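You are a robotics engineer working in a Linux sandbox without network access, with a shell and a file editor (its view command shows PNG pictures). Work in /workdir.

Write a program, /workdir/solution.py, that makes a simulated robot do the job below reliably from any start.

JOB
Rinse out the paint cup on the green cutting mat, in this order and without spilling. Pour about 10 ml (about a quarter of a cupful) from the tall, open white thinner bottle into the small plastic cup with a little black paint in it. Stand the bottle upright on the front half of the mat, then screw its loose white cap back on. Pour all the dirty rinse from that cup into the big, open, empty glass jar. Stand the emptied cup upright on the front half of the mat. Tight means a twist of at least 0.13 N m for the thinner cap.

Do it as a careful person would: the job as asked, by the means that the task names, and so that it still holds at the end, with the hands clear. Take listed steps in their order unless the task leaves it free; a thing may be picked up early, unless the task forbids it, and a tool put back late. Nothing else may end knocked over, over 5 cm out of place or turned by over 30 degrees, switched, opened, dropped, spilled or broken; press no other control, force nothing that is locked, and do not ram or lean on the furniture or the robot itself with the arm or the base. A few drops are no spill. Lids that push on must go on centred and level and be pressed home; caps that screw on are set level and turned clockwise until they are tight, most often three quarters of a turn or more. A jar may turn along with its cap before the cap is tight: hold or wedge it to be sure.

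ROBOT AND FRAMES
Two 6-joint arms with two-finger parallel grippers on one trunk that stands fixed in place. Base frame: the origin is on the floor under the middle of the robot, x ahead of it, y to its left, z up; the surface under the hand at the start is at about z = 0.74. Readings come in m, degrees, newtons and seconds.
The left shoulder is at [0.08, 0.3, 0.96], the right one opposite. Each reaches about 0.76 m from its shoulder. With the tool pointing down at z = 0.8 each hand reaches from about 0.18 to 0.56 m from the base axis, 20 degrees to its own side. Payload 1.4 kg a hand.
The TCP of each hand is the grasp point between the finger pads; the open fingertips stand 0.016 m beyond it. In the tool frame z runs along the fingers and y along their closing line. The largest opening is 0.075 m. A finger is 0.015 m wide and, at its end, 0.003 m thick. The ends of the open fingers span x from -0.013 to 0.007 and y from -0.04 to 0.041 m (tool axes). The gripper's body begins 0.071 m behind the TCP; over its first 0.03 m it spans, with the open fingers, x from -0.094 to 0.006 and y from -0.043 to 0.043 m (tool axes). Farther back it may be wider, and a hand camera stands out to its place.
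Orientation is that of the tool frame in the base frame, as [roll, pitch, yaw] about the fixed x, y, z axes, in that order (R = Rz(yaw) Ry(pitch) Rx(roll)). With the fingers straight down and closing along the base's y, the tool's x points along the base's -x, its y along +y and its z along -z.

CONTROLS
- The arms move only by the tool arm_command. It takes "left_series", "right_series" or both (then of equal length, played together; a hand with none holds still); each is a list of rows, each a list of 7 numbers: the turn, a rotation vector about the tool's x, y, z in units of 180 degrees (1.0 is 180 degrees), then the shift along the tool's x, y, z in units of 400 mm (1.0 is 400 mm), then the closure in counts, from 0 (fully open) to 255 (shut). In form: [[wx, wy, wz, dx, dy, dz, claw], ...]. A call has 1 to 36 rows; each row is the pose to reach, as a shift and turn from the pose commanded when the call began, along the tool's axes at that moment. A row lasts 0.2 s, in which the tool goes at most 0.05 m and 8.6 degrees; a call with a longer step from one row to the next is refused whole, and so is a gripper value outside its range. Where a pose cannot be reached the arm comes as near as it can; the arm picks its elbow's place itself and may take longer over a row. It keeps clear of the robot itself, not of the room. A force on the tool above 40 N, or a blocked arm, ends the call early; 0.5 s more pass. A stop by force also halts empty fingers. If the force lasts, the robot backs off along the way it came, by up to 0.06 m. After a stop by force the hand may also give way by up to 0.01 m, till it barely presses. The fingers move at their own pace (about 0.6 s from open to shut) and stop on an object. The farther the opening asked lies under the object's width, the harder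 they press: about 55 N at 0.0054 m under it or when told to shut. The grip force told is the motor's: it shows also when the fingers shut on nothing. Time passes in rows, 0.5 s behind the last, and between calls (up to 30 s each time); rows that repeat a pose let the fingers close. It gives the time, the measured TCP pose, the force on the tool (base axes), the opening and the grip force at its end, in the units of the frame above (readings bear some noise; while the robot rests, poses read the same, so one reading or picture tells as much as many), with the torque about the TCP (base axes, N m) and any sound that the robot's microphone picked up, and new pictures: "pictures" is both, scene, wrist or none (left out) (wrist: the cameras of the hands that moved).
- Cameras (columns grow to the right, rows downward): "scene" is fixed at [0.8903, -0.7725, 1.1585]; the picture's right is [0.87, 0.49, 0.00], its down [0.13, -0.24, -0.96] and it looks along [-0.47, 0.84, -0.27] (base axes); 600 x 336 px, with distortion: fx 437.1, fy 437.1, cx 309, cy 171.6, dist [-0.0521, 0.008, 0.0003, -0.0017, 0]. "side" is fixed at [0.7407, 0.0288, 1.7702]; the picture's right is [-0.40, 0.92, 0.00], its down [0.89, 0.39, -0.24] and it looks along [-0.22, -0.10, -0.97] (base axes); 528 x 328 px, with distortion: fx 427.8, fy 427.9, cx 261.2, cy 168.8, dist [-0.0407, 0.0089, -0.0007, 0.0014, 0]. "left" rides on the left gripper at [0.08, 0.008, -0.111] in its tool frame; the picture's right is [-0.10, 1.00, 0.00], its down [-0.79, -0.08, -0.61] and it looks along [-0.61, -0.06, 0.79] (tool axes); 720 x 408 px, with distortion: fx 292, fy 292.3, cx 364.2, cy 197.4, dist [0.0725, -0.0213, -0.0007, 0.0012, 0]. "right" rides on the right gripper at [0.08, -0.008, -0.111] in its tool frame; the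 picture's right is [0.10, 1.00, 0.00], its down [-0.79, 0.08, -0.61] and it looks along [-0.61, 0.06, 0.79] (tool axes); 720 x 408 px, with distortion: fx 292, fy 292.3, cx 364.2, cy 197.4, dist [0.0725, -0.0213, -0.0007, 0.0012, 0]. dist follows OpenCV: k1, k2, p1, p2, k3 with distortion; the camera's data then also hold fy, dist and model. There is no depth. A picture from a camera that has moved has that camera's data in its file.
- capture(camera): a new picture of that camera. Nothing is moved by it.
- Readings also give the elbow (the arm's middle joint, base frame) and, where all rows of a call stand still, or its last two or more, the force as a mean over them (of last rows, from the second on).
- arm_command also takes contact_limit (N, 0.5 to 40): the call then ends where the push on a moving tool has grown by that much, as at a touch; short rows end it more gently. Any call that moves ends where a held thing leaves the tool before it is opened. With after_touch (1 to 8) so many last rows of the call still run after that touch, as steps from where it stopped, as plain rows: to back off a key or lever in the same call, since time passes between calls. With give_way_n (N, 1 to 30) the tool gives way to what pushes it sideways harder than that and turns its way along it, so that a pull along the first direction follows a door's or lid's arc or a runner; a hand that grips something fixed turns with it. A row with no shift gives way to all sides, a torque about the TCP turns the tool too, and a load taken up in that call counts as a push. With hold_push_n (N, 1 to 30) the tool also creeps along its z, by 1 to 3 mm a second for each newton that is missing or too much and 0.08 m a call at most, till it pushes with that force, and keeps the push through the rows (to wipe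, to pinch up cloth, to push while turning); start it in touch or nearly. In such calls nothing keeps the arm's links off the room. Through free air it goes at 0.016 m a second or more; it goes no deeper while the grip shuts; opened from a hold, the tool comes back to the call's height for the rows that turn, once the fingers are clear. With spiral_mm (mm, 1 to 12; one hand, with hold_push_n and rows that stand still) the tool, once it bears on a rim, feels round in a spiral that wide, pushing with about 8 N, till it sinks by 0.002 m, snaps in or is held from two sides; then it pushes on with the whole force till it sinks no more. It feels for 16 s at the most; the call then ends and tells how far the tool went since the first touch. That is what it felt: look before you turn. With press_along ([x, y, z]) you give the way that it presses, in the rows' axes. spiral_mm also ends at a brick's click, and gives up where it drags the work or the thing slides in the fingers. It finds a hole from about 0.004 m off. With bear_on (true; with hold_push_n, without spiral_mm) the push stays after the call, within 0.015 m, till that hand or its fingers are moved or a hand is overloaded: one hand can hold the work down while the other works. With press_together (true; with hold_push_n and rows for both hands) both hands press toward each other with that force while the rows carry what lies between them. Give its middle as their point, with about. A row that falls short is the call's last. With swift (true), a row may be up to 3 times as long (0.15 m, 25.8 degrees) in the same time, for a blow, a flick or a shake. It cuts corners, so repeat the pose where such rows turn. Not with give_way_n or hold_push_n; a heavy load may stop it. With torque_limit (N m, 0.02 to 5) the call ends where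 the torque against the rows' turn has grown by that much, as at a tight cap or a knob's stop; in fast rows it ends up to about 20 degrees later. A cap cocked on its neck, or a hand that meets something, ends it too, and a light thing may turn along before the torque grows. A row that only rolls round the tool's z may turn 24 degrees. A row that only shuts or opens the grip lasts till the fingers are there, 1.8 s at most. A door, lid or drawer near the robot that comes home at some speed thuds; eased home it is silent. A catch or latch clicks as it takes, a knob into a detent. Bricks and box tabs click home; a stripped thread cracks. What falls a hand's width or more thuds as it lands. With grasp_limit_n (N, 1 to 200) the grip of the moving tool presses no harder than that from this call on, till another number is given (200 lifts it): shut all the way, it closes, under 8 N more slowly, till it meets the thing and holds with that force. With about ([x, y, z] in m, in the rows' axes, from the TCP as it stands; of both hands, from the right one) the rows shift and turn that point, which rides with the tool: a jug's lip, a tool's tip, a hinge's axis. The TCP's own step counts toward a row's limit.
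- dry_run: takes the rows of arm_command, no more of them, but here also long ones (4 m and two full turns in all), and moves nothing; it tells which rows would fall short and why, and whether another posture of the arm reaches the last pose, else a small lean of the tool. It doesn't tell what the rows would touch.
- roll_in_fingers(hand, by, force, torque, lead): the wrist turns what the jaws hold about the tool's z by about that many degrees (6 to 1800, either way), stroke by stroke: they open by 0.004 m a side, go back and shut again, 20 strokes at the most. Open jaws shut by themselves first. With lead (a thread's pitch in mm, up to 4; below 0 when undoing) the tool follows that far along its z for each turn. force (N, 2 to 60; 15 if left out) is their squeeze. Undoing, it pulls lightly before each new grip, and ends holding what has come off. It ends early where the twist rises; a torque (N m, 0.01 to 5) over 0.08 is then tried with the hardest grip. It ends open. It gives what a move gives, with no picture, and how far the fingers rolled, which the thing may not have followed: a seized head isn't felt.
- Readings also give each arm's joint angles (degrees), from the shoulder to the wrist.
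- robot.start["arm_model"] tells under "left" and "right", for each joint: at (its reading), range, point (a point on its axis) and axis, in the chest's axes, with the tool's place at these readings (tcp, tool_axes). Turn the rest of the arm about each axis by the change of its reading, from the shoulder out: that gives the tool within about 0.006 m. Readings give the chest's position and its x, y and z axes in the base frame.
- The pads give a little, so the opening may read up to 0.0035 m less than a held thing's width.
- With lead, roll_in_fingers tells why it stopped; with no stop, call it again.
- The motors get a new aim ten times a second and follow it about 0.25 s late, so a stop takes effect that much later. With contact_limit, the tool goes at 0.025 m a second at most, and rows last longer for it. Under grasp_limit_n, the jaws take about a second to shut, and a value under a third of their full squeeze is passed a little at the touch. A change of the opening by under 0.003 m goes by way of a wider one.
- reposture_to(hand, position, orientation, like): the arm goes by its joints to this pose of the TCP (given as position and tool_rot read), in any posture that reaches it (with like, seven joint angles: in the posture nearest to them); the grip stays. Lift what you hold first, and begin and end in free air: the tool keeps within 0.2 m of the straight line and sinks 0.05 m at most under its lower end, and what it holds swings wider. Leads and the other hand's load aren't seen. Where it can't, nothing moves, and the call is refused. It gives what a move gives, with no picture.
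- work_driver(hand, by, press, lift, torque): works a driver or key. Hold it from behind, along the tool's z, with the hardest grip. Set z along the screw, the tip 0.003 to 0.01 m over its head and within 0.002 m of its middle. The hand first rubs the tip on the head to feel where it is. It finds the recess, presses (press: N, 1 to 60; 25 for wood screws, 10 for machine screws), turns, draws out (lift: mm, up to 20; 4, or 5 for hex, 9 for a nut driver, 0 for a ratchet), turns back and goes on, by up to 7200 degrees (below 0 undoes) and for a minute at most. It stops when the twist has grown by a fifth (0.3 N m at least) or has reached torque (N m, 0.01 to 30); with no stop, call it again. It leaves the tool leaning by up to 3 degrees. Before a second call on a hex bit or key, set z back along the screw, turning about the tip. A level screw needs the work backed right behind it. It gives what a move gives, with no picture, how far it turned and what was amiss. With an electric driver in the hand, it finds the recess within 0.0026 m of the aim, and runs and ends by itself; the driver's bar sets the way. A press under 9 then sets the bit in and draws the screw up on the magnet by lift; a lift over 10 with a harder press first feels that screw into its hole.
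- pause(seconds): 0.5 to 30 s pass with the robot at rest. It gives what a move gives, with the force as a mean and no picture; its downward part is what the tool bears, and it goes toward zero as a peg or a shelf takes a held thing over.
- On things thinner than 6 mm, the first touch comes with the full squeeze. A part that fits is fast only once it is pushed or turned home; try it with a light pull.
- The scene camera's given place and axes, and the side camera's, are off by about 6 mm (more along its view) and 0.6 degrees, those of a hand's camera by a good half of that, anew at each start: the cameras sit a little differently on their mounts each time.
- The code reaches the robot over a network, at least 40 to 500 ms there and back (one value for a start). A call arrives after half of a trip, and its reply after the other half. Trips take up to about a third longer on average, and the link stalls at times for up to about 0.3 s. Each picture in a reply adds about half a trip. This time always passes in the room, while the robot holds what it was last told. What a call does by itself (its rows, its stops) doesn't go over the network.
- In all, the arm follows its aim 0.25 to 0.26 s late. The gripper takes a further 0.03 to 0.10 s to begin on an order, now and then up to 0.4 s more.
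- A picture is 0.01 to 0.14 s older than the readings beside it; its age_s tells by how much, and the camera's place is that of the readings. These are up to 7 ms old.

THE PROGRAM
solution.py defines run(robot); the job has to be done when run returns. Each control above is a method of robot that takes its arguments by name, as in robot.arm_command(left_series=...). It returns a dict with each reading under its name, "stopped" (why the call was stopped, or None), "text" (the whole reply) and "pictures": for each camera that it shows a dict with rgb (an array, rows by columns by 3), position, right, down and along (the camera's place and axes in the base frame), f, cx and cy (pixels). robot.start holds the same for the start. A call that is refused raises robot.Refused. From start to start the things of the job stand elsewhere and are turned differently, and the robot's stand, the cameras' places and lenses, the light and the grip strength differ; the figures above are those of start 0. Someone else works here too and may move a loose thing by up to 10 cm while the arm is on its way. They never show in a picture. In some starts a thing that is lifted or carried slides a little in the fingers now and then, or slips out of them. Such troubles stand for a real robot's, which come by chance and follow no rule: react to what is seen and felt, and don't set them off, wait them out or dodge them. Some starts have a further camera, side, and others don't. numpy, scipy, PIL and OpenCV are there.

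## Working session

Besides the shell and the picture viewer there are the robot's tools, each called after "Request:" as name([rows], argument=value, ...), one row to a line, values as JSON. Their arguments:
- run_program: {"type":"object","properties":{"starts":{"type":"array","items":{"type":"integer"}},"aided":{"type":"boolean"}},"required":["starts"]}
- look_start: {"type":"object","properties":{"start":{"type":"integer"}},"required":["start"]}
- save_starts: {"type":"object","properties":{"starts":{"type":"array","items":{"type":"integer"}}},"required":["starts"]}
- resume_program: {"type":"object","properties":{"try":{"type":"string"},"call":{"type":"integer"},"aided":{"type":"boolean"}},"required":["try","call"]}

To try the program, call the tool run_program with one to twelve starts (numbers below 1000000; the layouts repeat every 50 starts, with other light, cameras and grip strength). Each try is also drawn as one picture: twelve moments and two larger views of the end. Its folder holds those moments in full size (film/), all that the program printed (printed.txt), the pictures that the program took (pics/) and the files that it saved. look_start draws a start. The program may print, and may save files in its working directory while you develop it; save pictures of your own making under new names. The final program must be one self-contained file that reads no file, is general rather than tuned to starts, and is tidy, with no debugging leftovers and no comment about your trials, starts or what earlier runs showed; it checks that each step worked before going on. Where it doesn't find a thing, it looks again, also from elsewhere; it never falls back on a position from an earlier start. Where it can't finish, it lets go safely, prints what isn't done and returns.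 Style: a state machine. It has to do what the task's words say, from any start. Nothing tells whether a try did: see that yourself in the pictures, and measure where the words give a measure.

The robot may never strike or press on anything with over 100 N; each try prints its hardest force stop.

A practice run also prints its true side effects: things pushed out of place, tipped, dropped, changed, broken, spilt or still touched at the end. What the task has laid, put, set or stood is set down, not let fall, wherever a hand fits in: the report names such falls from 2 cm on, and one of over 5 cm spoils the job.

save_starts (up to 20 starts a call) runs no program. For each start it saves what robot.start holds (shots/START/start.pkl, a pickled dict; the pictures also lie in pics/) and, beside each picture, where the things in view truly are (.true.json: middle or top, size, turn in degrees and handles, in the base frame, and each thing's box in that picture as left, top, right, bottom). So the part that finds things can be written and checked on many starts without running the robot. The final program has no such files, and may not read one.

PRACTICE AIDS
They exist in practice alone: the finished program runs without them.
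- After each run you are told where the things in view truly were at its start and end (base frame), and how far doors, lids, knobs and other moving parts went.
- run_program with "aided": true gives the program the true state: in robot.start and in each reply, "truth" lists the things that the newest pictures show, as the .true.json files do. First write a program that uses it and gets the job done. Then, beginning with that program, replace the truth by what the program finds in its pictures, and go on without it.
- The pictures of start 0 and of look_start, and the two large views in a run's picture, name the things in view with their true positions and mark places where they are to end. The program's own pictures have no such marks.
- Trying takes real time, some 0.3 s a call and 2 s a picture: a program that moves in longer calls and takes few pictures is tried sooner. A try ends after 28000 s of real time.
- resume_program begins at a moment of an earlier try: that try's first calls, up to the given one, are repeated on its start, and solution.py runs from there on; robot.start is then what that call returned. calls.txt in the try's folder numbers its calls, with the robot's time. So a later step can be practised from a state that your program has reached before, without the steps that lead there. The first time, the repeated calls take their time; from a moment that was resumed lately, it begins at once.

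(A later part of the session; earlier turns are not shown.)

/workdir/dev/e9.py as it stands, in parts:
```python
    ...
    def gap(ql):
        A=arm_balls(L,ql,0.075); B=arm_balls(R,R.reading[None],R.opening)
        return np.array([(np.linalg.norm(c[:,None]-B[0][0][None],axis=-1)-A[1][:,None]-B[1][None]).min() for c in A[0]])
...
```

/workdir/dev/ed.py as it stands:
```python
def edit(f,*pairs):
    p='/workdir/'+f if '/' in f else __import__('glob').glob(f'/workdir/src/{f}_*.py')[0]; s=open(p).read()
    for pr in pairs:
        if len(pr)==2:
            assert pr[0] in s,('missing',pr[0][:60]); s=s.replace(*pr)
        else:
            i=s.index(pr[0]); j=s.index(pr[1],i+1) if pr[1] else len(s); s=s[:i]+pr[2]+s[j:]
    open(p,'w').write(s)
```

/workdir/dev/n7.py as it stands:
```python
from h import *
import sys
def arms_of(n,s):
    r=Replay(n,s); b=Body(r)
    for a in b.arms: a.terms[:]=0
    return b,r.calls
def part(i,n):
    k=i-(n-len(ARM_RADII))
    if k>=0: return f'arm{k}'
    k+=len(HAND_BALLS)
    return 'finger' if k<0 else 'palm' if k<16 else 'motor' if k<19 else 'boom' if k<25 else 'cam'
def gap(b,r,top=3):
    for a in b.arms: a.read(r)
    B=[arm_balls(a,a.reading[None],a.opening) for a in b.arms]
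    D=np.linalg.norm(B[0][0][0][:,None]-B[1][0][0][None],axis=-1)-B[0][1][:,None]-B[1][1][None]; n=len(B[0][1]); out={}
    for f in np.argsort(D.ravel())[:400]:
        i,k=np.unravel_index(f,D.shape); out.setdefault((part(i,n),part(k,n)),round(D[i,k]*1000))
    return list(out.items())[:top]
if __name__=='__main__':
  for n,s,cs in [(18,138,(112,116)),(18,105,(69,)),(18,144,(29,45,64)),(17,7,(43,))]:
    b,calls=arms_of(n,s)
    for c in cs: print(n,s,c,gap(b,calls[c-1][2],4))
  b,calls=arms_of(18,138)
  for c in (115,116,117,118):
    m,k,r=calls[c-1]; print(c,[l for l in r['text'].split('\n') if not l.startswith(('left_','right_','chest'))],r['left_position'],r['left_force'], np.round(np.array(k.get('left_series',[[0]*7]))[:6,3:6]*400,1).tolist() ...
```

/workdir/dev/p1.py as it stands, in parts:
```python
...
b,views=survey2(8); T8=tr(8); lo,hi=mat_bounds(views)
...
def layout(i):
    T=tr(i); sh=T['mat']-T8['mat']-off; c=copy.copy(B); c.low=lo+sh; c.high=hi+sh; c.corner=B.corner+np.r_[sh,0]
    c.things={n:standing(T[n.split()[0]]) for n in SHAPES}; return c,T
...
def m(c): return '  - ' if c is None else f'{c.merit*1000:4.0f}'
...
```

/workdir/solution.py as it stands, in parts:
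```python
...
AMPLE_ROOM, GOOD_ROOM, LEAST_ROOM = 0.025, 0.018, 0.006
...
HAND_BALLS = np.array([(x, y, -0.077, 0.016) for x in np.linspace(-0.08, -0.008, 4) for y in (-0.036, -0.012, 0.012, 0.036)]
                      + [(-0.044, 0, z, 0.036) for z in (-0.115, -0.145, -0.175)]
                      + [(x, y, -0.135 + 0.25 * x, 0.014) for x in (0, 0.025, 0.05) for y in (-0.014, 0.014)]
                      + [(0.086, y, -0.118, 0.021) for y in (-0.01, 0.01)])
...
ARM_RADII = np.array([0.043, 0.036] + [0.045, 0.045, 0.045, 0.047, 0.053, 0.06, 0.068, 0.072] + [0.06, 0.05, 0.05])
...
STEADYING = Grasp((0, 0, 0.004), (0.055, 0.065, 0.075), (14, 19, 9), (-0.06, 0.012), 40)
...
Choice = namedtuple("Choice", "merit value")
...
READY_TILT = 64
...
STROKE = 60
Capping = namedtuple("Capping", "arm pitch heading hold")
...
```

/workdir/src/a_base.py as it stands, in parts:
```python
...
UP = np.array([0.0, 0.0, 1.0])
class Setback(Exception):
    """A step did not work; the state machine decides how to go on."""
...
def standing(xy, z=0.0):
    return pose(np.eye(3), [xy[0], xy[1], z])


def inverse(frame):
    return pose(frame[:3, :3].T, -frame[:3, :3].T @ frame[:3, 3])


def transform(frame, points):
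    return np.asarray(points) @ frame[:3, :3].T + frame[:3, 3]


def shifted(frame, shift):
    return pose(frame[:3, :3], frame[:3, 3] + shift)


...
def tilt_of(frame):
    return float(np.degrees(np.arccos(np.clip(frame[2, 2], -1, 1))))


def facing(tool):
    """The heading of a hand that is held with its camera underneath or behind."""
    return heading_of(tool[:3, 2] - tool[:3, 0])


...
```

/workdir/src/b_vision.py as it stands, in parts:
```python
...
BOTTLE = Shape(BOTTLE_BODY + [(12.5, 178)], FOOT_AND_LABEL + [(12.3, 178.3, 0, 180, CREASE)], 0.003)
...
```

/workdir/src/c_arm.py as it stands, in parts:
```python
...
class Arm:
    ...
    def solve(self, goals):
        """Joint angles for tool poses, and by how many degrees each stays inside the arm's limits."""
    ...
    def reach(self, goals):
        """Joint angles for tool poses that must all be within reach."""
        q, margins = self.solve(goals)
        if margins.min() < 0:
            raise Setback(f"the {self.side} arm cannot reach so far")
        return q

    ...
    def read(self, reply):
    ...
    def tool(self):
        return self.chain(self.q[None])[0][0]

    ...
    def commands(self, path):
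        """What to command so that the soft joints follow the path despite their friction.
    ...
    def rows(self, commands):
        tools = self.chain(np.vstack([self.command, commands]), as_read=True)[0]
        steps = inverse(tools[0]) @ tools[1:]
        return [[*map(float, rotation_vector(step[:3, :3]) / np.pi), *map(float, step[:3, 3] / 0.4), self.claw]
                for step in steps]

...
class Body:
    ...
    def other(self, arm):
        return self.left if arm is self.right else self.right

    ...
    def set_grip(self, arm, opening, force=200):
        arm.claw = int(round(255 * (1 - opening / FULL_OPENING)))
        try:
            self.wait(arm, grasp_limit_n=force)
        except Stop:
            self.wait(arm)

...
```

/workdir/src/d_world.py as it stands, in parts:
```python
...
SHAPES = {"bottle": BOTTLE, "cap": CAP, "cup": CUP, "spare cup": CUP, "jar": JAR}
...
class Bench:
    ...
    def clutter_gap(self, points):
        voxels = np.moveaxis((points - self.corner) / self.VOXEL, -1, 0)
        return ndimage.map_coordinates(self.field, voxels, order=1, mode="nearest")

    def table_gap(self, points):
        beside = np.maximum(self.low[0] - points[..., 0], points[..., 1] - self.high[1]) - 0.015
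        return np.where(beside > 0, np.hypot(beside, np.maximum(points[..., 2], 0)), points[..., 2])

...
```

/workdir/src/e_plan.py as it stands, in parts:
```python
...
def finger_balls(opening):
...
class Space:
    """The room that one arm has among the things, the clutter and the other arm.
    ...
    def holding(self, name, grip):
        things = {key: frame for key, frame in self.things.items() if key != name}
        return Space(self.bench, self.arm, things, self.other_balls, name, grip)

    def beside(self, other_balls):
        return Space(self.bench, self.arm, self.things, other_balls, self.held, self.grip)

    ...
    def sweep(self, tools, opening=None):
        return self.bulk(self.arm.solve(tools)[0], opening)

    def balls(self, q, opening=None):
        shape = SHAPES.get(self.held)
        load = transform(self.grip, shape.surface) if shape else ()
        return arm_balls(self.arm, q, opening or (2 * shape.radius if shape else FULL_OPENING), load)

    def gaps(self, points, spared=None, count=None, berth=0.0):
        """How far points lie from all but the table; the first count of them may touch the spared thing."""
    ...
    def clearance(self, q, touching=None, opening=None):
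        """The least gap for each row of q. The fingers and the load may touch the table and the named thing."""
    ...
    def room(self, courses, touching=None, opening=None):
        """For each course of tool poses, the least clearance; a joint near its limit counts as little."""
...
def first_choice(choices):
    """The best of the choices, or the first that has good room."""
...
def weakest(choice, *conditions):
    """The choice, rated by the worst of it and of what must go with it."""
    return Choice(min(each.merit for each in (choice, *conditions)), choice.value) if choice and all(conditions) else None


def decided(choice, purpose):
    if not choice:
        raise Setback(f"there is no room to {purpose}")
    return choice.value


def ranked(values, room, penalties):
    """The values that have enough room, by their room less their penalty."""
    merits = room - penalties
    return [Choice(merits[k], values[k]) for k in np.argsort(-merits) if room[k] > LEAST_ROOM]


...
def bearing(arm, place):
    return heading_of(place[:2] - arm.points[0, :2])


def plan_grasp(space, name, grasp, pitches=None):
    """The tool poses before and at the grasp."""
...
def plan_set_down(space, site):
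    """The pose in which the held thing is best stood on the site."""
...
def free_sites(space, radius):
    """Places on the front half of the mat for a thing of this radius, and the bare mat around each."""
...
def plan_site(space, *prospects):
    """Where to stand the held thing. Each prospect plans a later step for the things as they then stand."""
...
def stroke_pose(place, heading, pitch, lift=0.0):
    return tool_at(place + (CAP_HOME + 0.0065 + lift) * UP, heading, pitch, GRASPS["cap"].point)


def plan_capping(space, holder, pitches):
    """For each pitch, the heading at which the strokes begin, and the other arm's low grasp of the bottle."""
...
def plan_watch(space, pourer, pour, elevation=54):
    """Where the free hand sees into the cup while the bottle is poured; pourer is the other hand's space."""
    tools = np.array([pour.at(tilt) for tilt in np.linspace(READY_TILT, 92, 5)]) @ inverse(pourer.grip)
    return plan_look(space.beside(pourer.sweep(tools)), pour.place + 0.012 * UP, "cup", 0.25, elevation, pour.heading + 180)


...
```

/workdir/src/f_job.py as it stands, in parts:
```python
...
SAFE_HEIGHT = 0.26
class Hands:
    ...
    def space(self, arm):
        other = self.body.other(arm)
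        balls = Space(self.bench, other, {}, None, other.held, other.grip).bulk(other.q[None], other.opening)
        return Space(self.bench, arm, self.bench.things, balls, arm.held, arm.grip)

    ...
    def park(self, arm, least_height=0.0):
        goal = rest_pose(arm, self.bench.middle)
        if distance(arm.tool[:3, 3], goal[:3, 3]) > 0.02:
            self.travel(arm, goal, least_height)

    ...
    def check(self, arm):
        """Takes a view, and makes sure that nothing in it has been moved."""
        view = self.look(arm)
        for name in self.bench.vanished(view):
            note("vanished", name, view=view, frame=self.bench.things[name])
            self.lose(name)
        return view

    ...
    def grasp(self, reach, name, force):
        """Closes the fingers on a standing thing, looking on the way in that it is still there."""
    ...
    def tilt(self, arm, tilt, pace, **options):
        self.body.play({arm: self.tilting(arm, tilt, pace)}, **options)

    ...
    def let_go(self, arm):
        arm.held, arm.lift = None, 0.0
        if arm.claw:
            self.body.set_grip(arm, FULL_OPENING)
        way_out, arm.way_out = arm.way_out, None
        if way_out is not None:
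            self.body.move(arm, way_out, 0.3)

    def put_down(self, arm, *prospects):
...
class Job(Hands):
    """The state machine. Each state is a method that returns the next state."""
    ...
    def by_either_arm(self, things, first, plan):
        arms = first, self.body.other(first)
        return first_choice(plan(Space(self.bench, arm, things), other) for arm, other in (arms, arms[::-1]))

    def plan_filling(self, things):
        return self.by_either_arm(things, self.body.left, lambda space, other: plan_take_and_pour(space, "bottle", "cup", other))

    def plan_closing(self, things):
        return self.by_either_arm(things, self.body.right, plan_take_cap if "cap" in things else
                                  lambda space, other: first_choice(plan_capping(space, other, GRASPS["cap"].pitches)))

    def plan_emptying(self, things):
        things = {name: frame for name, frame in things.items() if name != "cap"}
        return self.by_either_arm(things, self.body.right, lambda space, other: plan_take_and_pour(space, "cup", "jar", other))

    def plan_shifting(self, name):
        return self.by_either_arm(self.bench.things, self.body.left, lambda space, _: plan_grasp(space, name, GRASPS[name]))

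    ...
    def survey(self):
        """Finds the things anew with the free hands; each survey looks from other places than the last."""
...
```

```bash
cd /workdir/dev && cat > x.py <<'EOF'
from ed import edit
edit('c',
('''            # The robot knows its own bulk best: from now on the arms give each other a wider berth.
            for arm in self.arms:
                arm.berth += 0.006 * ("other arm" in str(refusal))
''',''),
('''    def send(self, commands, **options):''','''        for arm in self.arms:
            arm.read(reply)''','''    def call(self, control, commands, **options):
        try:
            return control(**{arm.side + "_series": arm.rows(rows) for arm, rows in commands.items()}, **options)
        except self.robot.Refused as refusal:
            for arm in commands:
                arm.command = arm.reading.copy()
            raise Setback(f"a move was refused ({refusal})") from refusal

    def rehearse(self, commands):
        """The robot knows its own bulk best. If it would halt the move, the arms keep a wider berth from then on."""
        if "other arm" in self.call(self.robot.dry_run, commands)["text"]:
            for arm in self.arms:
                arm.berth += 0.005
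            raise Setback("the arms would meet")

    def send(self, commands, **options):
        """Sends rows of joint commands; raises Stop if the robot does not play them out."""
        reply = self.call(self.robot.arm_command, commands, **options)
'''),
('''            reply = self.send({arm: rows[first:first + 36] for arm, rows in commands.items()}, **options)
''','''            part = {arm: rows[first:first + 36] for arm, rows in commands.items()}
            self.rehearse(part)
            reply = self.send(part, **options)
'''))
edit('e',
('''        arm, ends = self.arm,''','''        heights = np.append''','''        def gaps(q):
            return np.array([self.clearance(q), self.beside(None).clearance(q)])

        arm, ends = self.arm, np.array([self.arm.tool[:3, 3], goal[:3, 3]])
        end_gaps = gaps(np.vstack([arm.q, arm.reach(goal)]))[:, None]
'''),
('''(end_gaps + 0.2 * from_ends).min(1) - 0.006, GOOD_ROOM)
            lack = (wanted - self.clearance(route)).max()''','''(end_gaps + 0.2 * from_ends).min(-1) - 0.006, GOOD_ROOM)
            lack = (wanted - gaps(route)).max()'''))
edit('f',
('''        for arm in arms:
            if not arm.still_holds:
                self.let_go(arm)
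''','''    def survey(self):''','''        # An arm that is hindered tries again when the other has gone.
        for arm in [arm for arm in sorted(arms, key=self.carries_liquid) if not succeeds(self.stand_down, arm)]:
            self.stand_down(arm)
        return self.survey

    def carries_liquid(self, arm):
        return arm.still_holds and arm.held != "cap"

    def stand_down(self, arm):
        if not arm.still_holds:
            self.let_go(arm)
        if not self.carries_liquid(arm):
            self.park(arm, SAFE_HEIGHT)
        elif self.pour and tilt_of(arm.load) > 15:
            self.tilt(arm, 0, 0.6)

'''),
('''if arm.still_holds and arm.held != "cap" and tilt_of(arm.load) > READY_TILT + 5''','''if self.carries_liquid(arm) and tilt_of(arm.load) > READY_TILT + 5'''),
('''    def put_down(self, arm, *prospects):
        body, name = self.body, arm.held
        self.check(body.other(arm))
        frame = decided(plan_site(self.space(arm), *prospects) or plan_site(self.space(arm)), f"stand the {name}")
''','''    def put_down(self, arm, *prospects):
        """Stands the held thing where the later steps that the prospects plan have room."""
        body, name = self.body, arm.held
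        self.check(body.other(arm))
        frame = decided(plan_site(self.space(arm), *prospects) or plan_site(self.space(arm)), f"stand the {name}")
'''),
('''    def plan_shifting(self, name):
        return self.by_either_arm(self.bench.things, self.body.left,''','''    def plan_shifting(self, things, name):
        return self.by_either_arm(things, self.body.left,'''),
('self.plan_shifting("bottle")','self.plan_shifting(self.bench.things, "bottle")'),
('self.plan_shifting("cup")','self.plan_shifting(self.bench.things, "cup")'),
)
edit('a',('''# --------------------------------------------------------------------------- geometry''','''def succeeds(action, *arguments):
    try:
        action(*arguments)
    except Setback:
        return False
    return True


# --------------------------------------------------------------------------- geometry'''))
EOF
python3 x.py; cat > q2.py <<'EOF'
from p1 import *
import sys
for i in eval(sys.argv[1]):
    c,T=layout(i); j=Job.__new__(Job); j.body=b; j.bench=c
    print(i,{k:(v*1000).round().tolist() for k,v in T.items()})
    f=j.plan_filling(c.things); a=f.value.arm
    H=Space(c,a,c.things).holding('bottle',inverse(f.value.tool)@c.things['bottle'])
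    un=j.plan_emptying(H.things); print('unhindered',m(un),un and un.value.arm.side)
    for s,sp in zip(*free_sites(H,BOTTLE.radius)):
        d=plan_set_down(H,s)
        if not d: continue
        th={**H.things,'bottle':standing(s)}; cl=j.plan_closing(th)
        if not cl: print((s[:2]*1000).round(),round(sp*1000),m(d),'no closing', m(j.plan_closing({k:v for k,v in th.items() if k!='cap'}))); continue
        print((s[:2]*1000).round(),round(sp*1000),m(d),cl.value.arm.side,m(cl),m(j.plan_emptying(th)),m(j.plan_shifting(th,'cup')),flush=True)
EOF
time python3 q2.py [16] > /tmp/q2.txt & time python3 p1.py; wait; cat /tmp/q2.txt
```

```text
Still running in the background as job /tmp/bash_jobs.1000/7da6e78ad3c9 (pid 6490).
real	1m2.409s
user	1m0.001s
sys	0m1.776s
```

```bash
cat /tmp/bash_jobs.1000/7da6e78ad3c9/stdout; cat /tmp/q2.txt
```

```text
16 {'mat': [540.0, -100.0], 'bottle': [633.0, -8.0], 'cup': [521.0, 72.0], 'jar': [473.0, -220.0], 'cap': [590.0, -90.0], 'spare': [526.0, -5.0]}
unhindered   12 right
[ 455. -296.] 14   14 no closing   - 
[ 455. -146.] 12   12 no closing   - 
[ 455. -131.] 26   25 right    9   -    23
[ 455. -116.] 41   25 right    9   -    23
[ 455. -101.] 49   25 right    5   -    23
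[455. -86.] 52   25 right    4   -    23
[455. -71.] 45   25 right    9   -    23
[455. -56.] 36   25 no closing   - 
[455. -41.] 28   25 no closing   - 
[455. -26.] 22   23 right    7   -    22
[455. -11.] 20   19 no closing   - 
[455.   4.] 20   20 no closing   - 
[455.  19.] 23   23 no closing    9
[455.  34.] 22   23 no closing   - 
[ 470. -296.] 12   13 no closing   - 
[ 470. -146.] 9   10 no closing   - 
[ 470. -131.] 24   25 no closing   - 
[ 470. -116.] 32   25 right    4   -    23
[ 470. -101.] 34   25 right    4   -    23
[470. -86.] 37   25 right    4   -    23
[470. -71.] 35   25 right    4   -    23
[470. -56.] 24   25 no closing   - 
[470. -41.] 15   15 no closing   - 
[470. -26.] 8    9 no closing   - 
[470.  19.] 9    9 no closing   - 
[470.  34.] 12   12 no closing   - 
[ 485. -296.] 13   13 no closing   - 
[ 485. -146.] 10   10 no closing   - 
[ 485. -131.] 17   17 no closing   - 
[ 485. -116.] 17   17 right   -0   -    23
[ 485. -101.] 20   22 right    3   -    23
[485. -86.] 22   22 right    3   -    23
[485. -71.] 22   22 no closing   - 
[485. -56.] 14   14 no closing   - 
[ 500. -296.] 16   11 no closing   - 
[ 515. -281.] 9    7 no closing   - 
[ 530. -266.] 9    9 no closing   - 
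[560. 124.] 12   12 no closing   - 
[575.  34.] 10   10 no closing   - 
[575. 109.] 13   14 no closing   - 
[575. 124.] 22   22 no closing   - 
[ 590. -191.] 13   14 no closing   - 
[ 590. -176.] 17   17 no closing   - 
[ 590. -161.] 18   18 no closing   - 
[ 590. -146.] 11   11 no closing   - 
[590. -26.] 15   14 no closing   - 
[590. -11.] 12   10 no closing   - 
[590.   4.] 12   12 no closing   - 
[590.  19.] 16   15 no closing   - 
[590.  34.] 22   20 no closing   - 
[590.  49.] 20   20 no closing   - 
[590.  64.] 17   17 no closing   - 
[590.  79.] 17   17 no closing   - 
[590.  94.] 20   20 no closing   - 
[590. 109.] 26   25 no closing   - 
[590. 124.] 34   25 no closing   - 
[ 605. -176.] 21   22 no closing   - 
[ 605. -161.] 27   25 no closing   - 
[ 605. -146.] 13   14 no closing   - 
[605. -26.] 20   16 no closing   - 
[605. -11.] 27   19 no closing   - 
[605.   4.] 27   20 no closing   - 
[605.  19.] 30   20 no closing   - 
[605.  34.] 35   21 no closing   - 
[605.  49.] 35   23 no closing   - 
[605.  64.] 32   24 no closing   - 
[605.  79.] 32   24 no closing   - 
[605.  94.] 34   25 no closing   - 
[605. 109.] 39   25 no closing   - 
[605. 124.] 46   25 no closing   - 
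```

```bash
cd /workdir/dev; cat > q3.py <<'EOF'
from p1 import *
import sys
def why(space,tool,touching,opening):
    q,mg=space.arm.solve(tool)
    cen,rad=space.balls(q,opening); cen=cen[0]; hand=len(rad)-len(ARM_RADII); dl=hand-len(HAND_BALLS)
    def part(k): return 'finger' if k<len(finger_balls(0.05)) else 'load' if k<dl else ('palm' if k-dl<16 else 'motor' if k-dl<19 else 'boom' if k-dl<25 else 'cam') if k<hand else f'arm{k-hand}'
    res=[(2*mg[0],'limit%s'%np.degrees(q[0]).round())]
    t=space.bench.table_gap(cen)-rad; t[:dl]=1; res.append((t.min()*1000,'table/'+part(t.argmin())))
    t=space.bench.clutter_gap(cen)-rad; res.append((t.min()*1000,'clutter/'+part(t.argmin())))
    for n,f in space.things.items():
        g=SHAPES[n].gap(transform(inverse(f),cen))
        if n==touching: g[:dl]=1; g+=0.012
        g=g-rad; res.append((g.min()*1000,n+'/'+part(g.argmin())))
    if space.other_balls:
        oc,orr=space.other_balls; g=np.linalg.norm(cen[:,None]-oc,axis=-1)-orr-np.where(rad,np.maximum(rad,FINGER_BULK),0)[:,None]; i,k=np.unravel_index(g.argmin(),g.shape)
        res.append((g.min()*1000,f'other{k-len(orr)}/'+part(i)))
    return ', '.join(f'{n} {g:.0f}' for g,n in sorted(res)[:2])
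if __name__=='__main__':
  c,T=layout(int(sys.argv[1]))
  for s in eval(sys.argv[2]):
    th={**c.things,'bottle':standing(np.array(s)/1000)}; th.pop('cap')
    for arm in b.arms:
        o=b.other(arm); st=Space(c,o,th); hold=plan_grasp(st,'bottle',STEADYING)
        print(s,'capper',arm.side,'hold',m(hold),hold and (round(facing(hold.value.tool)-bearing(o,th['bottle'][:3,3])),why(st,hold.value.tool,'bottle',None)))
        if not hold: continue
        sp=Space(c,arm,th).beside(st.sweep(hold.value.tool,0.06)); pl=th['bottle'][:3,3]
        for pitch in (47,62):
            for sw in (-60,-30,0,30,60): print('    ',pitch,sw,why(sp,stroke_pose(pl,bearing(arm,pl)+sw,pitch),'bottle',0.05),'||',why(sp,stroke_pose(pl,bearing(arm,pl)+sw,pitch,0.04),'bottle',0.05))
EOF
python3 q3.py 16 "[(455,-41),(590,109)]"; cat /tmp/bash_jobs.1000/7da6e78ad3c9/stdout
```

```text
(455, -41) capper left hold   23 (0, 'bottle/palm 27, limit[ 33.  38. 139. -68.  90.  -0.] 41')
     47 -60 other-38/finger -2, limit[ 32.  46.  58.  58.  50. -62.] 60 || other-38/finger 23, limit[ 32.  47.  47.  68.  50. -62.] 40
     47 -30 other-38/finger -3, bottle/palm 73 || other-38/finger 19, limit[ 35.  30.  77.  36.  67. -28.] 104
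     47 0 other-39/finger -3, bottle/palm 73 || other-39/finger 19, bottle/palm 109
     47 30 other-39/finger -2, bottle/palm 73 || other-39/finger 23, limit[ 46.  30.  77.  36. 113.  28.] 104
     47 60 other-13/boom -35, limit[ 50.  46.  58.  58. 130.  62.] 60 || other-13/cam -21, limit[ 50.  47.  47.  68. 130.  62.] 40
     62 -60 other-38/finger -3, limit[ 37.  56.  34.  77.  65. -61.] 23 || other-54/finger -22, limit[ 37.  71.  22.  88.  65. -61.] -2
     62 -30 other-39/finger -4, limit[ 38.  44.  58.  54.  75. -29.] 67 || other-38/finger 19, limit[ 38.  46.  45.  65.  75. -29.] 46
     62 0 other-39/finger -3, bottle/palm 76 || other-39/finger 19, limit[41. 42. 53. 58. 90. -0.] 61
     62 30 other-39/finger 1, limit[ 43.  44.  58.  54. 105.  29.] 67 || other-39/finger 23, limit[ 43.  46.  45.  65. 105.  29.] 46
     62 60 other-13/cam -30, limit[ 45.  57.  34.  77. 115.  61.] 23 || other-13/boom -21, limit[ 45.  71.  22.  88. 115.  61.] -2
(455, -41) capper right hold   23 (0, 'table/cam 27, spare cup/finger 32')
     47 -60 other-13/cam -34, bottle/palm 73 || other-13/cam -25, limit[ 43.  32.  71.  59. 130.  63.] 58
     47 -30 other-38/finger 3, bottle/palm 73 || other-41/finger 26, bottle/palm 109
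     47 0 other-39/finger 3, bottle/palm 73 || other-38/finger 20, bottle/palm 109
     47 30 other-38/finger 4, bottle/palm 73 || other-39/finger 20, bottle/palm 109
     47 60 other-39/finger 5, bottle/palm 73 || other-39/finger 25, limit[ 23.  32.  71.  59.  50. -63.] 58
     62 -60 other-13/cam -30, limit[ 38.  38.  66.  63. 115.  62.] 50 || other-13/cam 5, limit[ 38.  39.  55.  73. 115.  62.] 31
     62 -30 other-38/finger 7, bottle/palm 76 || other-38/finger 25, limit[ 36.  31.  70.  55. 105.  30.] 66
     62 0 other-38/finger 5, bottle/palm 76 || other-38/finger 20, limit[33. 28. 75. 49. 90. -0.] 78
     62 30 other-38/finger 4, bottle/palm 76 || other-39/finger 20, limit[ 30.  31.  70.  55.  75. -30.] 66
     62 60 other-39/finger 4, limit[ 29.  38.  66.  63.  65. -62.] 50 || other-39/finger 24, limit[ 29.  39.  55.  73.  65. -62.] 31
(590, 109) capper left hold    9 (-8, 'table/cam 12, clutter/cam 21')
     47 -60 other-38/finger -8, limit[ 12.  66.  22.  75.  51. -61.] -2 || other-33/finger -25, limit[ 12.  68.  22.  85.  51. -60.] -2
     47 -30 other-38/finger -6, bottle/palm 73 || other-39/finger 11, limit[ 15.  41.  59.  42.  67. -27.] 75
     47 0 other-39/finger -6, bottle/palm 73 || other-39/finger 15, limit[20. 36. 69. 32. 90. -0.] 95
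     47 30 other-13/boom -32, bottle/palm 73 || other-13/cam -20, limit[ 25.  41.  59.  42. 113.  27.] 75
     47 60 other-13/boom -46, limit[ 28.  66.  22.  75. 129.  61.] -2 || other-13/boom -43, limit[ 28.  68.  22.  85. 129.  60.] -2
     62 -60 other-37/palm -22, bottle/palm -5 || other-37/palm -21, bottle/palm -5
     62 -30 other-38/finger -15, limit[ 18.  65.  22.  73.  75. -29.] -2 || other-38/finger -23, limit[ 18.  64.  22.  80.  76. -29.] -2
     62 0 other-39/finger -4, limit[20. 56. 36. 60. 90. -0.] 28 || other-38/finger -24, limit[20. 63. 22. 76. 90. -0.] -2
     62 30 other-13/cam -25, limit[ 22.  65.  22.  73. 105.  29.] -2 || other-38/finger -26, limit[ 22.  64.  22.  80. 104.  29.] -2
     62 60 other-22/cam -41, bottle/palm -5 || other-22/cam -40, bottle/palm -5
(590, 109) capper right hold    9 (0, 'table/cam 12, clutter/cam 25')
     47 -60 other-24/arm0 -37, limit[ 44.  81.  22.  71. 128.  52.] -2 || other-13/arm0 -48, limit[ 44.  77.  22.  73. 128.  51.] -2
     47 -30 other-36/finger -26, limit[ 42.  71.  22.  58. 112.  25.] -2 || other-13/arm0 -23, limit[ 42.  78.  22.  65. 112.  24.] -2
     47 0 other-39/finger -22, limit[38. 70. 22. 53. 90. -0.] -2 || other-36/finger -24, limit[38. 66. 22. 57. 90. -0.] -2
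     47 30 other-32/finger -22, limit[ 34.  71.  22.  58.  68. -25.] -2 || other-48/palm -14, limit[ 34.  78.  22.  65.  68. -24.] -2
     47 60 other-60/finger -7, limit[ 31.  81.  22.  71.  52. -52.] -2 || other-48/finger -8, limit[ 31.  77.  22.  73.  52. -51.] -2
     62 -60 other-40/arm0 -19, limit[ 41.  79.  22.  78. 114.  55.] -2 || other-13/arm0 -7, limit[ 41.  74.  22.  80. 114.  55.] -2
     62 -30 other-40/arm0 -24, limit[ 39.  80.  22.  71. 104.  27.] -2 || other-48/palm -16, limit[ 39.  75.  22.  73. 104.  26.] -2
     62 0 other-28/finger -20, limit[38. 80. 22. 69. 90.  0.] -2 || other-36/palm -16, limit[38. 76. 22. 71. 90.  0.] -2
     62 30 other-47/arm0 -9, limit[ 36.  80.  22.  71.  76. -27.] -2 || other-48/palm -5, limit[ 36.  75.  22.  73.  76. -26.] -2
     62 60 other-51/finger -7, limit[ 35.  79.  22.  78.  66. -55.] -2 || other-36/finger -6, limit[ 35.  74.  22.  80.  66. -55.] -2
```

```bash
cd /workdir/dev; cat n11.py; cat e9.py; cat n10.py; ls ../runs | tail -20; cat /tmp/bash_jobs.1000/7da6e78ad3c9/stdout
```

```text
from n7 import *
for n,s,cs in [(18,138,(112,116)),(18,105,(69,)),(18,144,(29,45,64)),(17,7,(43,))]:
    for c in cs:
        b=job_at(n,s,c).body
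        B=[arm_balls(a,a.q[None],a.opening) for a in b.arms]
        D=np.linalg.norm(B[0][0][0][:,None]-B[1][0][0][None],axis=-1)-B[0][1][:,None]-B[1][1][None]; m=len(B[0][1]); out={}
        for f in np.argsort(D.ravel())[:1500]:
            i,k=np.unravel_index(f,D.shape); out.setdefault((part(i,m),part(k,m)),round(D[i,k]*1000))
        print(n,s,c,list(out.items())[:5],np.degrees(b.left.terms[OFFSET][3:]).round(1),np.degrees(b.right.terms[OFFSET][3:]).round(1))
def probe(robot):
    b=Body(robot); L,R=b.arms; rng=np.random.default_rng(1); out=[]
    for a in b.arms: a.terms[:]=0
    def gap(ql):
        A=arm_balls(L,ql,0.075); B=arm_balls(R,R.reading[None],R.opening)
        return np.array([(np.linalg.norm(c[:,None]-B[0][0][None],axis=-1)-A[1][:,None]-B[1][None]).min() for c in A[0]])
    for place,heading,pitch,opening in (((0.42,-0.08,0.24),30,45,0.075),((0.45,0.0,0.27),60,15,0.075),((0.40,-0.08,0.2),10,65,0.03)):
        b.play({R:R.timed(R.reach(tool_at(np.array(place),heading,pitch)),1)}); b.set_grip(R,opening)
        start=L.chain(L.command[None],True)[0][0]; n=0
        while n<170:
            B=arm_balls(R,R.reading[None],R.opening)[0][0]; aim=B[rng.choice([0,20,-30,-22,-20,-14,-13,-13,-11,-8,-4])]
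            away=unit(rng.normal(size=3)*(0.7,0.4,0.7)+(0,1,0))
            axes=tool_axes(rng.uniform(-90,20),rng.uniform(5,90))@about_z(rng.uniform(-90,90)*(rng.random()<0.6))
            pt=np.array([[0,0,0],[-0.044,0,-0.1],[-0.1,0,-0.17],[0.08,0,-0.11],[-0.044,0,-0.24]])[rng.integers(5)]
            ds=np.arange(0.3,0.02,-0.004); T=np.array([pose(axes,aim+d*away-axes@pt) for d in ds]); q,m=L.solve(T); g=gap(q)
            if not (g<-0.02).any(): continue
            k=int(np.argmax(g<-0.02))
            if k<30 or m[k-30:k].min()<2 or gap(np.linspace(L.reading,q[k-30],10)).min()<0.06: continue
            steps=inverse(start)@T[k-30:k]
            rows=[[*map(float, rotation_vector(s[:3,:3])/np.pi),*map(float,s[:3,3]/0.4),0] for s in steps]
            try: r=robot.dry_run(left_series=rows)
            except robot.Refused as e: r=dict(text='REFUSED '+str(e))
            out.append(dict(ql=q[k-30:k],qr=R.reading.copy(),opening=R.opening,gap=g[k-30:k],text=r['text'],keys=list(r))); n+=1
    pickle.dump(out,open('probe.pkl','wb')); print(out[0]['text'][:700],out[0]['keys'])
def run(robot): logged(probe, robot)
from n8 import *
# vote: for a point fixed to one tool, how well does its distance from the other arm tell refusal from none?
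S=[]
for p in P:
    m=re.search(r'\(row (\d+): the arm would meet the other arm',p['text']); k=int(m.group(1))-1 if m else 29
    S.append((p['ql'][k],p['qr'],p['opening'],p['gap'][k],bool(m)))
g=np.array([s[3] for s in S]); print([(i,round(s[3]*1000)) for i,s in enumerate(S) if s[3]>0.03])
from n7 import part
for i in [i for i,s in enumerate(S) if s[3]>0.04][:14]+[i for i,s in enumerate(S) if not s[4]][:8]:
    ql,qr,o,gg,_=S[i]; TL,_,PL=L.chain(ql[None]); TR,_,PR=R.chain(qr[None]); f=lambda p:(transform(inverse(TR[0]),p)*1000).round().astype(int)
    print(i,round(gg*1000),'Ltcp',f(TL[0,:3,3]),'j6',f(PL[0,5]),'j5',f(PL[0,4]),'j4',f(PL[0,3]),'elb',f(PL[0,2]),'cam',f(transform(TL[0],[0.08,0,-0.11])),np.degrees(ql).round().astype(int))
015_start1
015_start10
015_start29
015_start7
016_start1
016_start10
016_start38
016_start7
017_start1
017_start7
018_start105
018_start110
018_start116
018_start120
018_start127
018_start136
018_start138
018_start144
019_start8
020_start7
```

```bash
cd /workdir/dev; cat n7.py n8.py | cut -c1-260; python3 n11.py 2>&1 | cut -c1-330
```

```text
from h import *
import sys
def arms_of(n,s):
    r=Replay(n,s); b=Body(r)
    for a in b.arms: a.terms[:]=0
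    return b,r.calls
def part(i,n):
    k=i-(n-len(ARM_RADII))
    if k>=0: return f'arm{k}'
    k+=len(HAND_BALLS)
    return 'finger' if k<0 else 'palm' if k<16 else 'motor' if k<19 else 'boom' if k<25 else 'cam'
def gap(b,r,top=3):
    for a in b.arms: a.read(r)
    B=[arm_balls(a,a.reading[None],a.opening) for a in b.arms]
    D=np.linalg.norm(B[0][0][0][:,None]-B[1][0][0][None],axis=-1)-B[0][1][:,None]-B[1][1][None]; n=len(B[0][1]); out={}
    for f in np.argsort(D.ravel())[:400]:
        i,k=np.unravel_index(f,D.shape); out.setdefault((part(i,n),part(k,n)),round(D[i,k]*1000))
    return list(out.items())[:top]
if __name__=='__main__':
  for n,s,cs in [(18,138,(112,116)),(18,105,(69,)),(18,144,(29,45,64)),(17,7,(43,))]:
    b,calls=arms_of(n,s)
    for c in cs: print(n,s,c,gap(b,calls[c-1][2],4))
  b,calls=arms_of(18,138)
  for c in (115,116,117,118):
    m,k,r=calls[c-1]; print(c,[l for l in r['text'].split('\n') if not l.startswith(('left_','right_','chest'))],r['left_position'],r['left_force'], np.round(np.array(k.get('left_series',[[0]*7]))[:6,3:6]*400,1).tolist())
from h import *
import re
from scipy.optimize import least_squares
P=pickle.load(open('/workdir/runs/020_start7/probe.pkl','rb')); b=job_at(17,7,43).body; L,R=b.arms
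for p in P:
    p['ql']=p['ql']+L.offsets(p['ql'])[0]; p['qr']=p['qr']+R.offsets(p['qr'][None])[0][0]
    A=arm_balls(L,p['ql'],0.075); B=arm_balls(R,p['qr'][None],p['opening'])
    p['gap']=np.array([(np.linalg.norm(c[:,None]-B[0][0][None],axis=-1)-A[1][:,None]-B[1][None]).min() for c in A[0]])
QL,QR,G,O=[],[],[],[]; none=first=0
for p in P:
    m=re.search(r'\(row (\d+): the arm would meet the other arm',p['text'])
    if not m: none+=1; continue
    k=int(m.group(1))-1
    if k==0: first+=1; continue
    QL.append((p['ql'][k]+p['ql'][k-1])/2); QR.append(p['qr']); G.append(p['gap'][k-1:k+1].mean()); O.append(p['opening'])
QL,QR,G,O=map(np.array,(QL,QR,G,O))
if __name__=='__main__':
  print(len(G),none,first,np.percentile(G*1000,[0,5,25,50,75,95,100]).round())
  from n7 import part
  C={}
  for ql,qr,g,o in zip(QL,QR,G,O):
    B=[arm_balls(L,ql[None],0.075),arm_balls(R,qr[None],o)]
    D=np.linalg.norm(B[0][0][0][:,None]-B[1][0][0][None],axis=-1)-B[0][1][:,None]-B[1][1][None]; n=len(B[0][1]); i,k=np.unravel_index(D.argmin(),D.shape)
    C.setdefault(tuple(sorted((part(i,n),part(k,n)))),[]).append(g*1000)
  for k,v in sorted(C.items()): print(k,len(v),np.percentile(v,[0,50,100]).round())
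  print([p['text'][:150] for p in P if 'other arm' not in p['text']][:3])
18 138 112 [(('arm0', 'cam'), -17), (('arm0', 'boom'), 6), (('palm', 'finger'), 23), (('finger', 'finger'), 29), (('arm1', 'cam'), 37)] [-1.2 -1.3 -0.7] [ 1.3  2.7 -0.3]
18 138 116 [(('arm0', 'finger'), -2), (('arm0', 'palm'), 17), (('motor', 'finger'), 45), (('arm1', 'finger'), 47), (('arm0', 'motor'), 47)] [-1.2 -1.3 -0.7] [ 1.3  2.7 -0.3]
18 105 69 [(('arm0', 'finger'), -8), (('arm0', 'palm'), 13), (('arm1', 'finger'), 25), (('motor', 'finger'), 36), (('palm', 'finger'), 41)] [-4.1 -1.  -2.1] [ 0.7  0.8 -0.5]
18 144 29 [(('arm0', 'finger'), -7), (('arm0', 'palm'), 5), (('arm1', 'finger'), 38), (('motor', 'finger'), 46), (('palm', 'finger'), 48)] [-0.9  0.8  2.3] [-3.1  1.3 -1.5]
18 144 45 [(('arm0', 'finger'), 6), (('arm0', 'palm'), 21), (('arm1', 'finger'), 47), (('palm', 'finger'), 51), (('motor', 'finger'), 56)] [-0.8  0.8  2.3] [-3.2  1.3 -1.5]
18 144 64 [(('arm0', 'finger'), -6), (('arm0', 'palm'), 5), (('palm', 'finger'), 28), (('arm1', 'finger'), 34), (('finger', 'finger'), 35)] [-0.8  0.8  2.3] [-3.2  1.4 -1.6]
17 7 43 [(('finger', 'arm0'), 11), (('palm', 'arm0'), 22), (('finger', 'arm1'), 36), (('finger', 'finger'), 42), (('finger', 'palm'), 43)] [ 2.  -0.5  0.6] [4.4 1.9 0.8]
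```

```bash
cd /workdir/dev; python3 n8.py | cut -c1-200; head -32 /tmp/bash_jobs.1000/7da6e78ad3c9/stdout
```

```text
377 133 0 [-26. -17.  -9.  -4.   2.  12.  17.]
('arm0', 'arm0') 31 [-26. -17.  -7.]
('arm0', 'arm1') 2 [-10.  -5.  -1.]
('arm0', 'arm2') 11 [-5. -3.  2.]
('arm0', 'arm3') 2 [-7. -7. -6.]
('arm0', 'boom') 1 [-13. -13. -13.]
('arm0', 'cam') 1 [-11. -11. -11.]
('arm0', 'finger') 162 [-21.  -4.  14.]
('arm0', 'motor') 7 [-16. -13.  -6.]
('arm0', 'palm') 33 [-15.  -6.   7.]
('arm1', 'finger') 24 [-17.  -0.  13.]
('arm2', 'finger') 39 [-6.  8. 16.]
('arm2', 'palm') 4 [-1.  5. 11.]
('arm3', 'cam') 1 [-9. -9. -9.]
('arm3', 'finger') 9 [-6. -0. 17.]
('arm4', 'finger') 4 [-11.  -4.   0.]
('boom', 'finger') 4 [-9. -3. 12.]
('cam', 'motor') 1 [-14. -14. -14.]
('finger', 'finger') 6 [-15.  -8.   0.]
('finger', 'motor') 25 [-19.  -6.  12.]
('finger', 'palm') 9 [-17. -12.   9.]
('motor', 'palm') 1 [-4. -4. -4.]
['every row is in reach', 'every row is in reach', 'every row is in reach']
[0.31 0.31 0.32] [[-17. -18. 105.  72.  56. -55.]] [16.16480743]
[ 0.32 -0.32  0.32] [[-18. -18. 105.  69.  57. -50.]] [19.22564168]
0 [ 0.59 -0.1 ] bottle   14 18 0.114 240 60 watch   14 (0.38, 48, 60) 39.3
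[0.31 0.31 0.32] [[-17. -18. 105.  72.  56. -55.]] [16.16480743]
[ 0.31 -0.31  0.32] [[-17. -18. 105.  71.  56. -55.]] [16.63582829]
2 [ 0.54 -0.1 ] bottle   18 12 0.115 240 45 watch   18 (0.29, 48, 60) 22.6
4 [ 0.54 -0.1 ] bottle   18 18 0.104 240 45 watch   18 (0.38, 48, 60) 39.8
6 [ 0.54 -0.1 ] bottle   18 12 0.115 240 45 watch   18 (0.29, 48, 60) 22.0
8 [ 0.49 -0.1 ] bottle   18 18 0.114 240 60 watch   18 (0.29, 48, 60) 3.5
10 [ 0.49 -0.1 ] bottle   19 12 0.115 240 45 watch   19 (0.29, 48, 60) 25.1
12 [ 0.54 -0.15] bottle   18 18 0.104 230 45 watch   18 (0.29, 48, 50) 4.9
14 [ 0.49 -0.1 ] bottle   18 18 0.114 240 60 watch   18 (0.29, 48, 60) 2.7
16 [ 0.54 -0.1 ] bottle   18 12 0.115 240 45 watch   18 (0.29, 48, 60) 21.5
18 [ 0.54 -0.1 ] bottle   17 12 0.115 240 45 watch   18 (0.29, 48, 60) 22.1
20 [ 0.49 -0.15] bottle   18 18 0.104 260 60 watch   18 (0.29, 48, 80) 5.0
22 [ 0.54 -0.1 ] bottle   17 12 0.115 250 60 watch   18 (0.33, 48, 70) 22.0
24 [ 0.49 -0.05] bottle   16 18 0.114 250 60 watch   16 (0.38, 48, 70) 39.0
26 [ 0.54 -0.05] bottle   15 12 0.105 250 45 watch   16 (0.33, 48, 70) 38.1
28 [ 0.49 -0.1 ] bottle   18 18 0.104 240 45 watch   18 (0.29, 48, 60) 4.6
30 [ 0.54 -0.1 ] bottle   18 12 0.115 240 45 watch   18 (0.29, 48, 60) 24.8
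32 [ 0.54 -0.1 ] bottle   18 12 0.115 240 45 watch   18 (0.29, 48, 60) 20.5
34 [ 0.54 -0.1 ] bottle   16 12 0.115 250 60 watch   18 (0.33, 48, 70) 42.9
36 [ 0.59 -0.15] bottle   16 18 0.114 240 60 watch   16 (0.38, 48, 60) 45.4
38 [ 0.54 -0.05] bottle   17 12 0.115 240 45 watch   18 (0.38, 48, 60) 37.3
40 [ 0.54 -0.05] bottle   16 12 0.115 250 60 watch   17 (0.33, 48, 70) 40.6
42 [ 0.54 -0.1 ] bottle   18 12 0.115 240 45 watch   18 (0.29, 48, 60) 22.7
44 [ 0.49 -0.1 ] bottle   17 18 0.104 260 60 watch   17 (0.38, 48, 80) 41.3
46 [ 0.49 -0.15] bottle   19 18 0.104 240 60 watch   19 (0.29, 48, 60) 1.5
48 [ 0.54 -0.15] bottle   18 12 0.115 240 45 watch   18 (0.29, 48, 60) 23.1
16 {'mat': [540.0, -100.0], 'bottle': [633.0, -8.0], 'cup': [521.0, 72.0], 'jar': [473.0, -220.0], 'cap': [590.0, -90.0], 'spare': [526.0, -5.0]}
unhindered   12 right
[ 455. -296.] 14   14 no closing   - 
```

```bash
cd /workdir/dev && cat > x.py <<'EOF'
from ed import edit
edit('e',
('''FINGER_BULK = 0.012  # the robot keeps its arms apart as if the fingers had this radius
''',''),
('np.tile(np.where(radii, np.maximum(radii, FINGER_BULK), 0), len(centres))','np.tile(radii, len(centres))'),
(', count=None, berth=0.0):',', count=None):'),
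('.min(-1) - berth)','.min(-1) - self.arm.berth)'),
('''        berth = self.arm.berth + np.where(radii, np.maximum(FINGER_BULK - radii, 0), 0)
''',''),
('touching, delicate, berth))','touching, delicate))'),
('''def decided(''','''def best_with(choices, condition):
    """The best of ranked choices, when each is rated along with the plan that condition makes for it."""
    best = None
    for choice in choices:
        if best and best.merit >= min(choice.merit - 0.002, GOOD_ROOM):
            break
        best = first_choice([best, weakest(choice, condition(choice.value))])
    return best


def decided('''),
('''    return first_choice(weakest(pour, plan_watch(watching, space, pour.value)) for pour in pours[:30])''',
'''    return best_with(pours[:30], lambda pour: plan_watch(watching, space, pour))'''),
('''# the way in (along the heading and up), and the squeeze in newtons.
Grasp = namedtuple("Grasp", "point heights pitches approach force")
''','''# the way in (along the heading and up), the squeeze in newtons, and how far it is then lifted.
CARRY_HEIGHT = 0.05
Grasp = namedtuple("Grasp", "point heights pitches approach force lift", defaults=[CARRY_HEIGHT])
'''),
('''Choice = namedtuple("Choice", "merit value")
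CARRY_HEIGHT = 0.05
''','''Choice = namedtuple("Choice", "merit value")
'''),
('STEADYING = Grasp((0, 0, 0.004), (0.055, 0.065, 0.075), (14, 19, 9), (-0.06, 0.012), 40)','STEADYING = Grasp((0, 0, 0.006), (0.055, 0.045, 0.065, 0.075), (14, 9, 19), (-0.06, 0.012), 40, 0.0)'),
('tool, shifted(tool, CARRY_HEIGHT * UP)])','tool, shifted(tool, grasp.lift * UP)])'),
('''    steadying = Space(space.bench, holder, space.things)''','''def plan_take_cap''','''    steadying = Space(space.bench, holder, space.things)
    place, swings = space.things["bottle"][:3, 3], np.arange(-48, 49, 8)
    headings = bearing(space.arm, place) + STROKE / 2 + swings
    for pitch in pitches:
        def strokes(heading):
            return [stroke_pose(place, heading - turn, pitch, lift)
                    for turn, lift in ((0, 0.04), (STROKE, 0.04), (STROKE / 2, 0), (0, 0), (STROKE, 0))]

        def hold(heading):
            return plan_grasp(steadying.beside(space.sweep(strokes(heading), STROKE_OPENING)), "bottle", STEADYING)

        room = space.room([*map(strokes, headings)], "bottle", STROKE_OPENING)
        if best := best_with(ranked(headings, room, 1e-4 * np.abs(swings)), hold):
            yield Choice(best.merit, Capping(space.arm, pitch, best.value, hold(best.value).value))


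'''),
('STROKE = 60\n','STROKE, STROKE_OPENING = 60, 0.045\n'),
('in filter(None, plan_capping(space, holder, grasp.pitches)))','in plan_capping(space, holder, grasp.pitches))'),
)
edit('f',('set_grip(arm, 0.045)','set_grip(arm, STROKE_OPENING)'))
EOF
python3 x.py; sed -i 's/np.where(rad,np.maximum(rad,FINGER_BULK),0)/rad/' q3.py; (time python3 q2.py [16]) > /tmp/q2.txt 2>&1 & time python3 p1.py; wait; grep -v "no closing   - " /tmp/q2.txt
```

```text
[0.31 0.31 0.32] [[-17. -18. 105.  72.  56. -55.]] [16.16480743]
[ 0.32 -0.32  0.32] [[-18. -18. 105.  69.  57. -50.]] [19.22564168]
0 [ 0.59 -0.1 ] bottle   13 18 0.114 240 45 watch   13 (0.29, 42, 60) 9.2
[0.31 0.31 0.32] [[-17. -18. 105.  72.  56. -55.]] [16.16480743]
[ 0.31 -0.31  0.32] [[-17. -18. 105.  71.  56. -55.]] [16.63582829]
2 [ 0.54 -0.1 ] bottle   18 12 0.115 240 45 watch   18 (0.29, 48, 60) 10.6
4 [ 0.54 -0.1 ] bottle   18 18 0.104 240 45 watch   18 (0.38, 48, 60) 7.1
6 [ 0.54 -0.1 ] bottle   18 12 0.115 240 45 watch   18 (0.29, 48, 60) 10.3
8 [ 0.49 -0.1 ] bottle   19 18 0.114 240 60 watch   19 (0.25, 48, 60) 3.4
10 [ 0.49 -0.1 ] bottle   19 12 0.115 240 45 watch   19 (0.29, 48, 60) 10.6
12 [ 0.54 -0.15] bottle   18 18 0.104 230 45 watch   18 (0.29, 48, 50) 5.4
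14 [ 0.49 -0.1 ] bottle   18 18 0.114 240 60 watch   19 (0.25, 48, 60) 3.0
16 [ 0.54 -0.1 ] bottle   18 12 0.115 240 45 watch   18 (0.29, 48, 60) 12.5
18 [ 0.54 -0.1 ] bottle   17 12 0.115 240 45 watch   18 (0.29, 48, 60) 12.7
20 [ 0.49 -0.15] bottle   19 18 0.104 270 60 watch   19 (0.25, 48, 90) 1.4
22 [ 0.54 -0.1 ] bottle   18 18 0.104 250 60 watch   18 (0.33, 48, 70) 1.4
24 [ 0.49 -0.05] bottle   16 18 0.114 250 60 watch   16 (0.33, 48, 70) 14.9
26 [ 0.54 -0.05] bottle   15 12 0.105 250 45 watch   17 (0.33, 48, 70) 14.9
28 [ 0.49 -0.1 ] bottle   18 18 0.104 240 45 watch   18 (0.29, 48, 60) 4.6
30 [ 0.54 -0.1 ] bottle   18 12 0.115 250 45 watch   18 (0.38, 48, 70) 9.3
32 [ 0.54 -0.1 ] bottle   18 12 0.115 240 45 watch   18 (0.29, 48, 60) 12.1
34 [ 0.54 -0.1 ] bottle   16 18 0.114 250 60 watch   16 (0.38, 48, 70) 11.1
36 [ 0.59 -0.15] bottle   16 18 0.114 240 60 watch   16 (0.33, 48, 60) 9.2
38 [ 0.54 -0.05] bottle   17 12 0.115 250 45 watch   17 (0.38, 48, 70) 13.4
40 [ 0.54 -0.05] bottle   17 18 0.104 250 60 watch   17 (0.33, 48, 70) 9.9
42 [ 0.54 -0.1 ] bottle   18 12 0.115 240 45 watch   18 (0.29, 48, 60) 9.7
44 [ 0.49 -0.1 ] bottle   18 12 0.115 260 60 watch   18 (0.33, 48, 80) 6.2
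46 [ 0.49 -0.15] bottle   20 18 0.104 240 60 watch   20 (0.25, 48, 60) 1.3
48 [ 0.54 -0.15] bottle   18 12 0.115 240 45 watch   18 (0.29, 48, 60) 3.6
16 {'mat': [540.0, -100.0], 'bottle': [633.0, -8.0], 'cup': [521.0, 72.0], 'jar': [473.0, -220.0], 'cap': [590.0, -90.0], 'spare': [526.0, -5.0]}
unhindered   12 right
[ 455. -146.] 12   12 right   15   -    23
[ 455. -131.] 26   25 right   15   -    23
[ 455. -116.] 41   25 right   10   -    23
[ 455. -101.] 49   25 right    5   -    23
[455. -86.] 52   25 right    4   -    23
[455. -71.] 45   25 right    9   -    23
[455. -56.] 36   25 right   17   -    23
[455. -41.] 28   25 right   18   -    23
[455. -26.] 22   23 right   20   -    22
[455. -11.] 20   19 right   22   -    17
[455.   4.] 20   20 right   21   -    12
[455.  19.] 23   23 right   21   -     7
[455.  34.] 22   23 right   20   -    - 
[ 470. -146.] 9   10 right    7   -    23
[ 470. -131.] 24   25 right    5   -    23
[ 470. -116.] 32   25 right    4   -    23
[ 470. -101.] 34   25 right    4   -    23
[470. -86.] 37   25 right    4   -    23
[470. -71.] 35   25 right    4   -    23
[470. -56.] 24   25 right    4   -    23
[470. -41.] 15   15 right    7   -    23
[470. -26.] 8    9 right   16   -    21
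[470.  19.] 9    9 right   19   -     7
[470.  34.] 12   12 right   16   -    - 
[ 485. -146.] 10   10 right    3   -    23
[ 485. -131.] 17   17 right    0   -    23
[ 485. -116.] 17   17 right   -0   -    23
[ 485. -101.] 20   22 right    3   -    23
[485. -86.] 22   22 right    3   -    23
[485. -71.] 22   22 right    4   -    23
[485. -56.] 14   14 right    4   -    23
[560. 124.] 12   12 no closing    4
[575.  34.] 10   10 no closing   -1
[575. 109.] 13   14 no closing    2
[575. 124.] 22   22 no closing    2
[ 590. -191.] 13   14 right    2   12   23
[ 590. -176.] 17   17 no closing    2
[ 590. -161.] 18   18 no closing    2
[ 590. -146.] 11   11 no closing    2
[590. -26.] 15   14 right   -3   11   23
[590. -11.] 12   10 right   -3   10   23
[590.  19.] 16   15 left   -3    8   23
[590.  34.] 22   20 no closing   -1
[590.  49.] 20   20 no closing   -1
[590.  64.] 17   17 no closing   -2
[590.  79.] 17   17 left   -2    9   13
[590.  94.] 20   20 no closing   -1
[590. 109.] 26   25 no closing   -1
[590. 124.] 34   25 no closing    1
[605.  49.] 35   23 no closing   -3
[605.  64.] 32   24 no closing   -3
[605.  79.] 32   24 no closing   -2
[605.  94.] 34   25 no closing   -3
[605. 109.] 39   25 no closing   -1

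real	2m38.021s
user	2m34.426s
sys	0m1.711s
real	3m38.923s
user	6m10.082s
sys	0m3.320s
```

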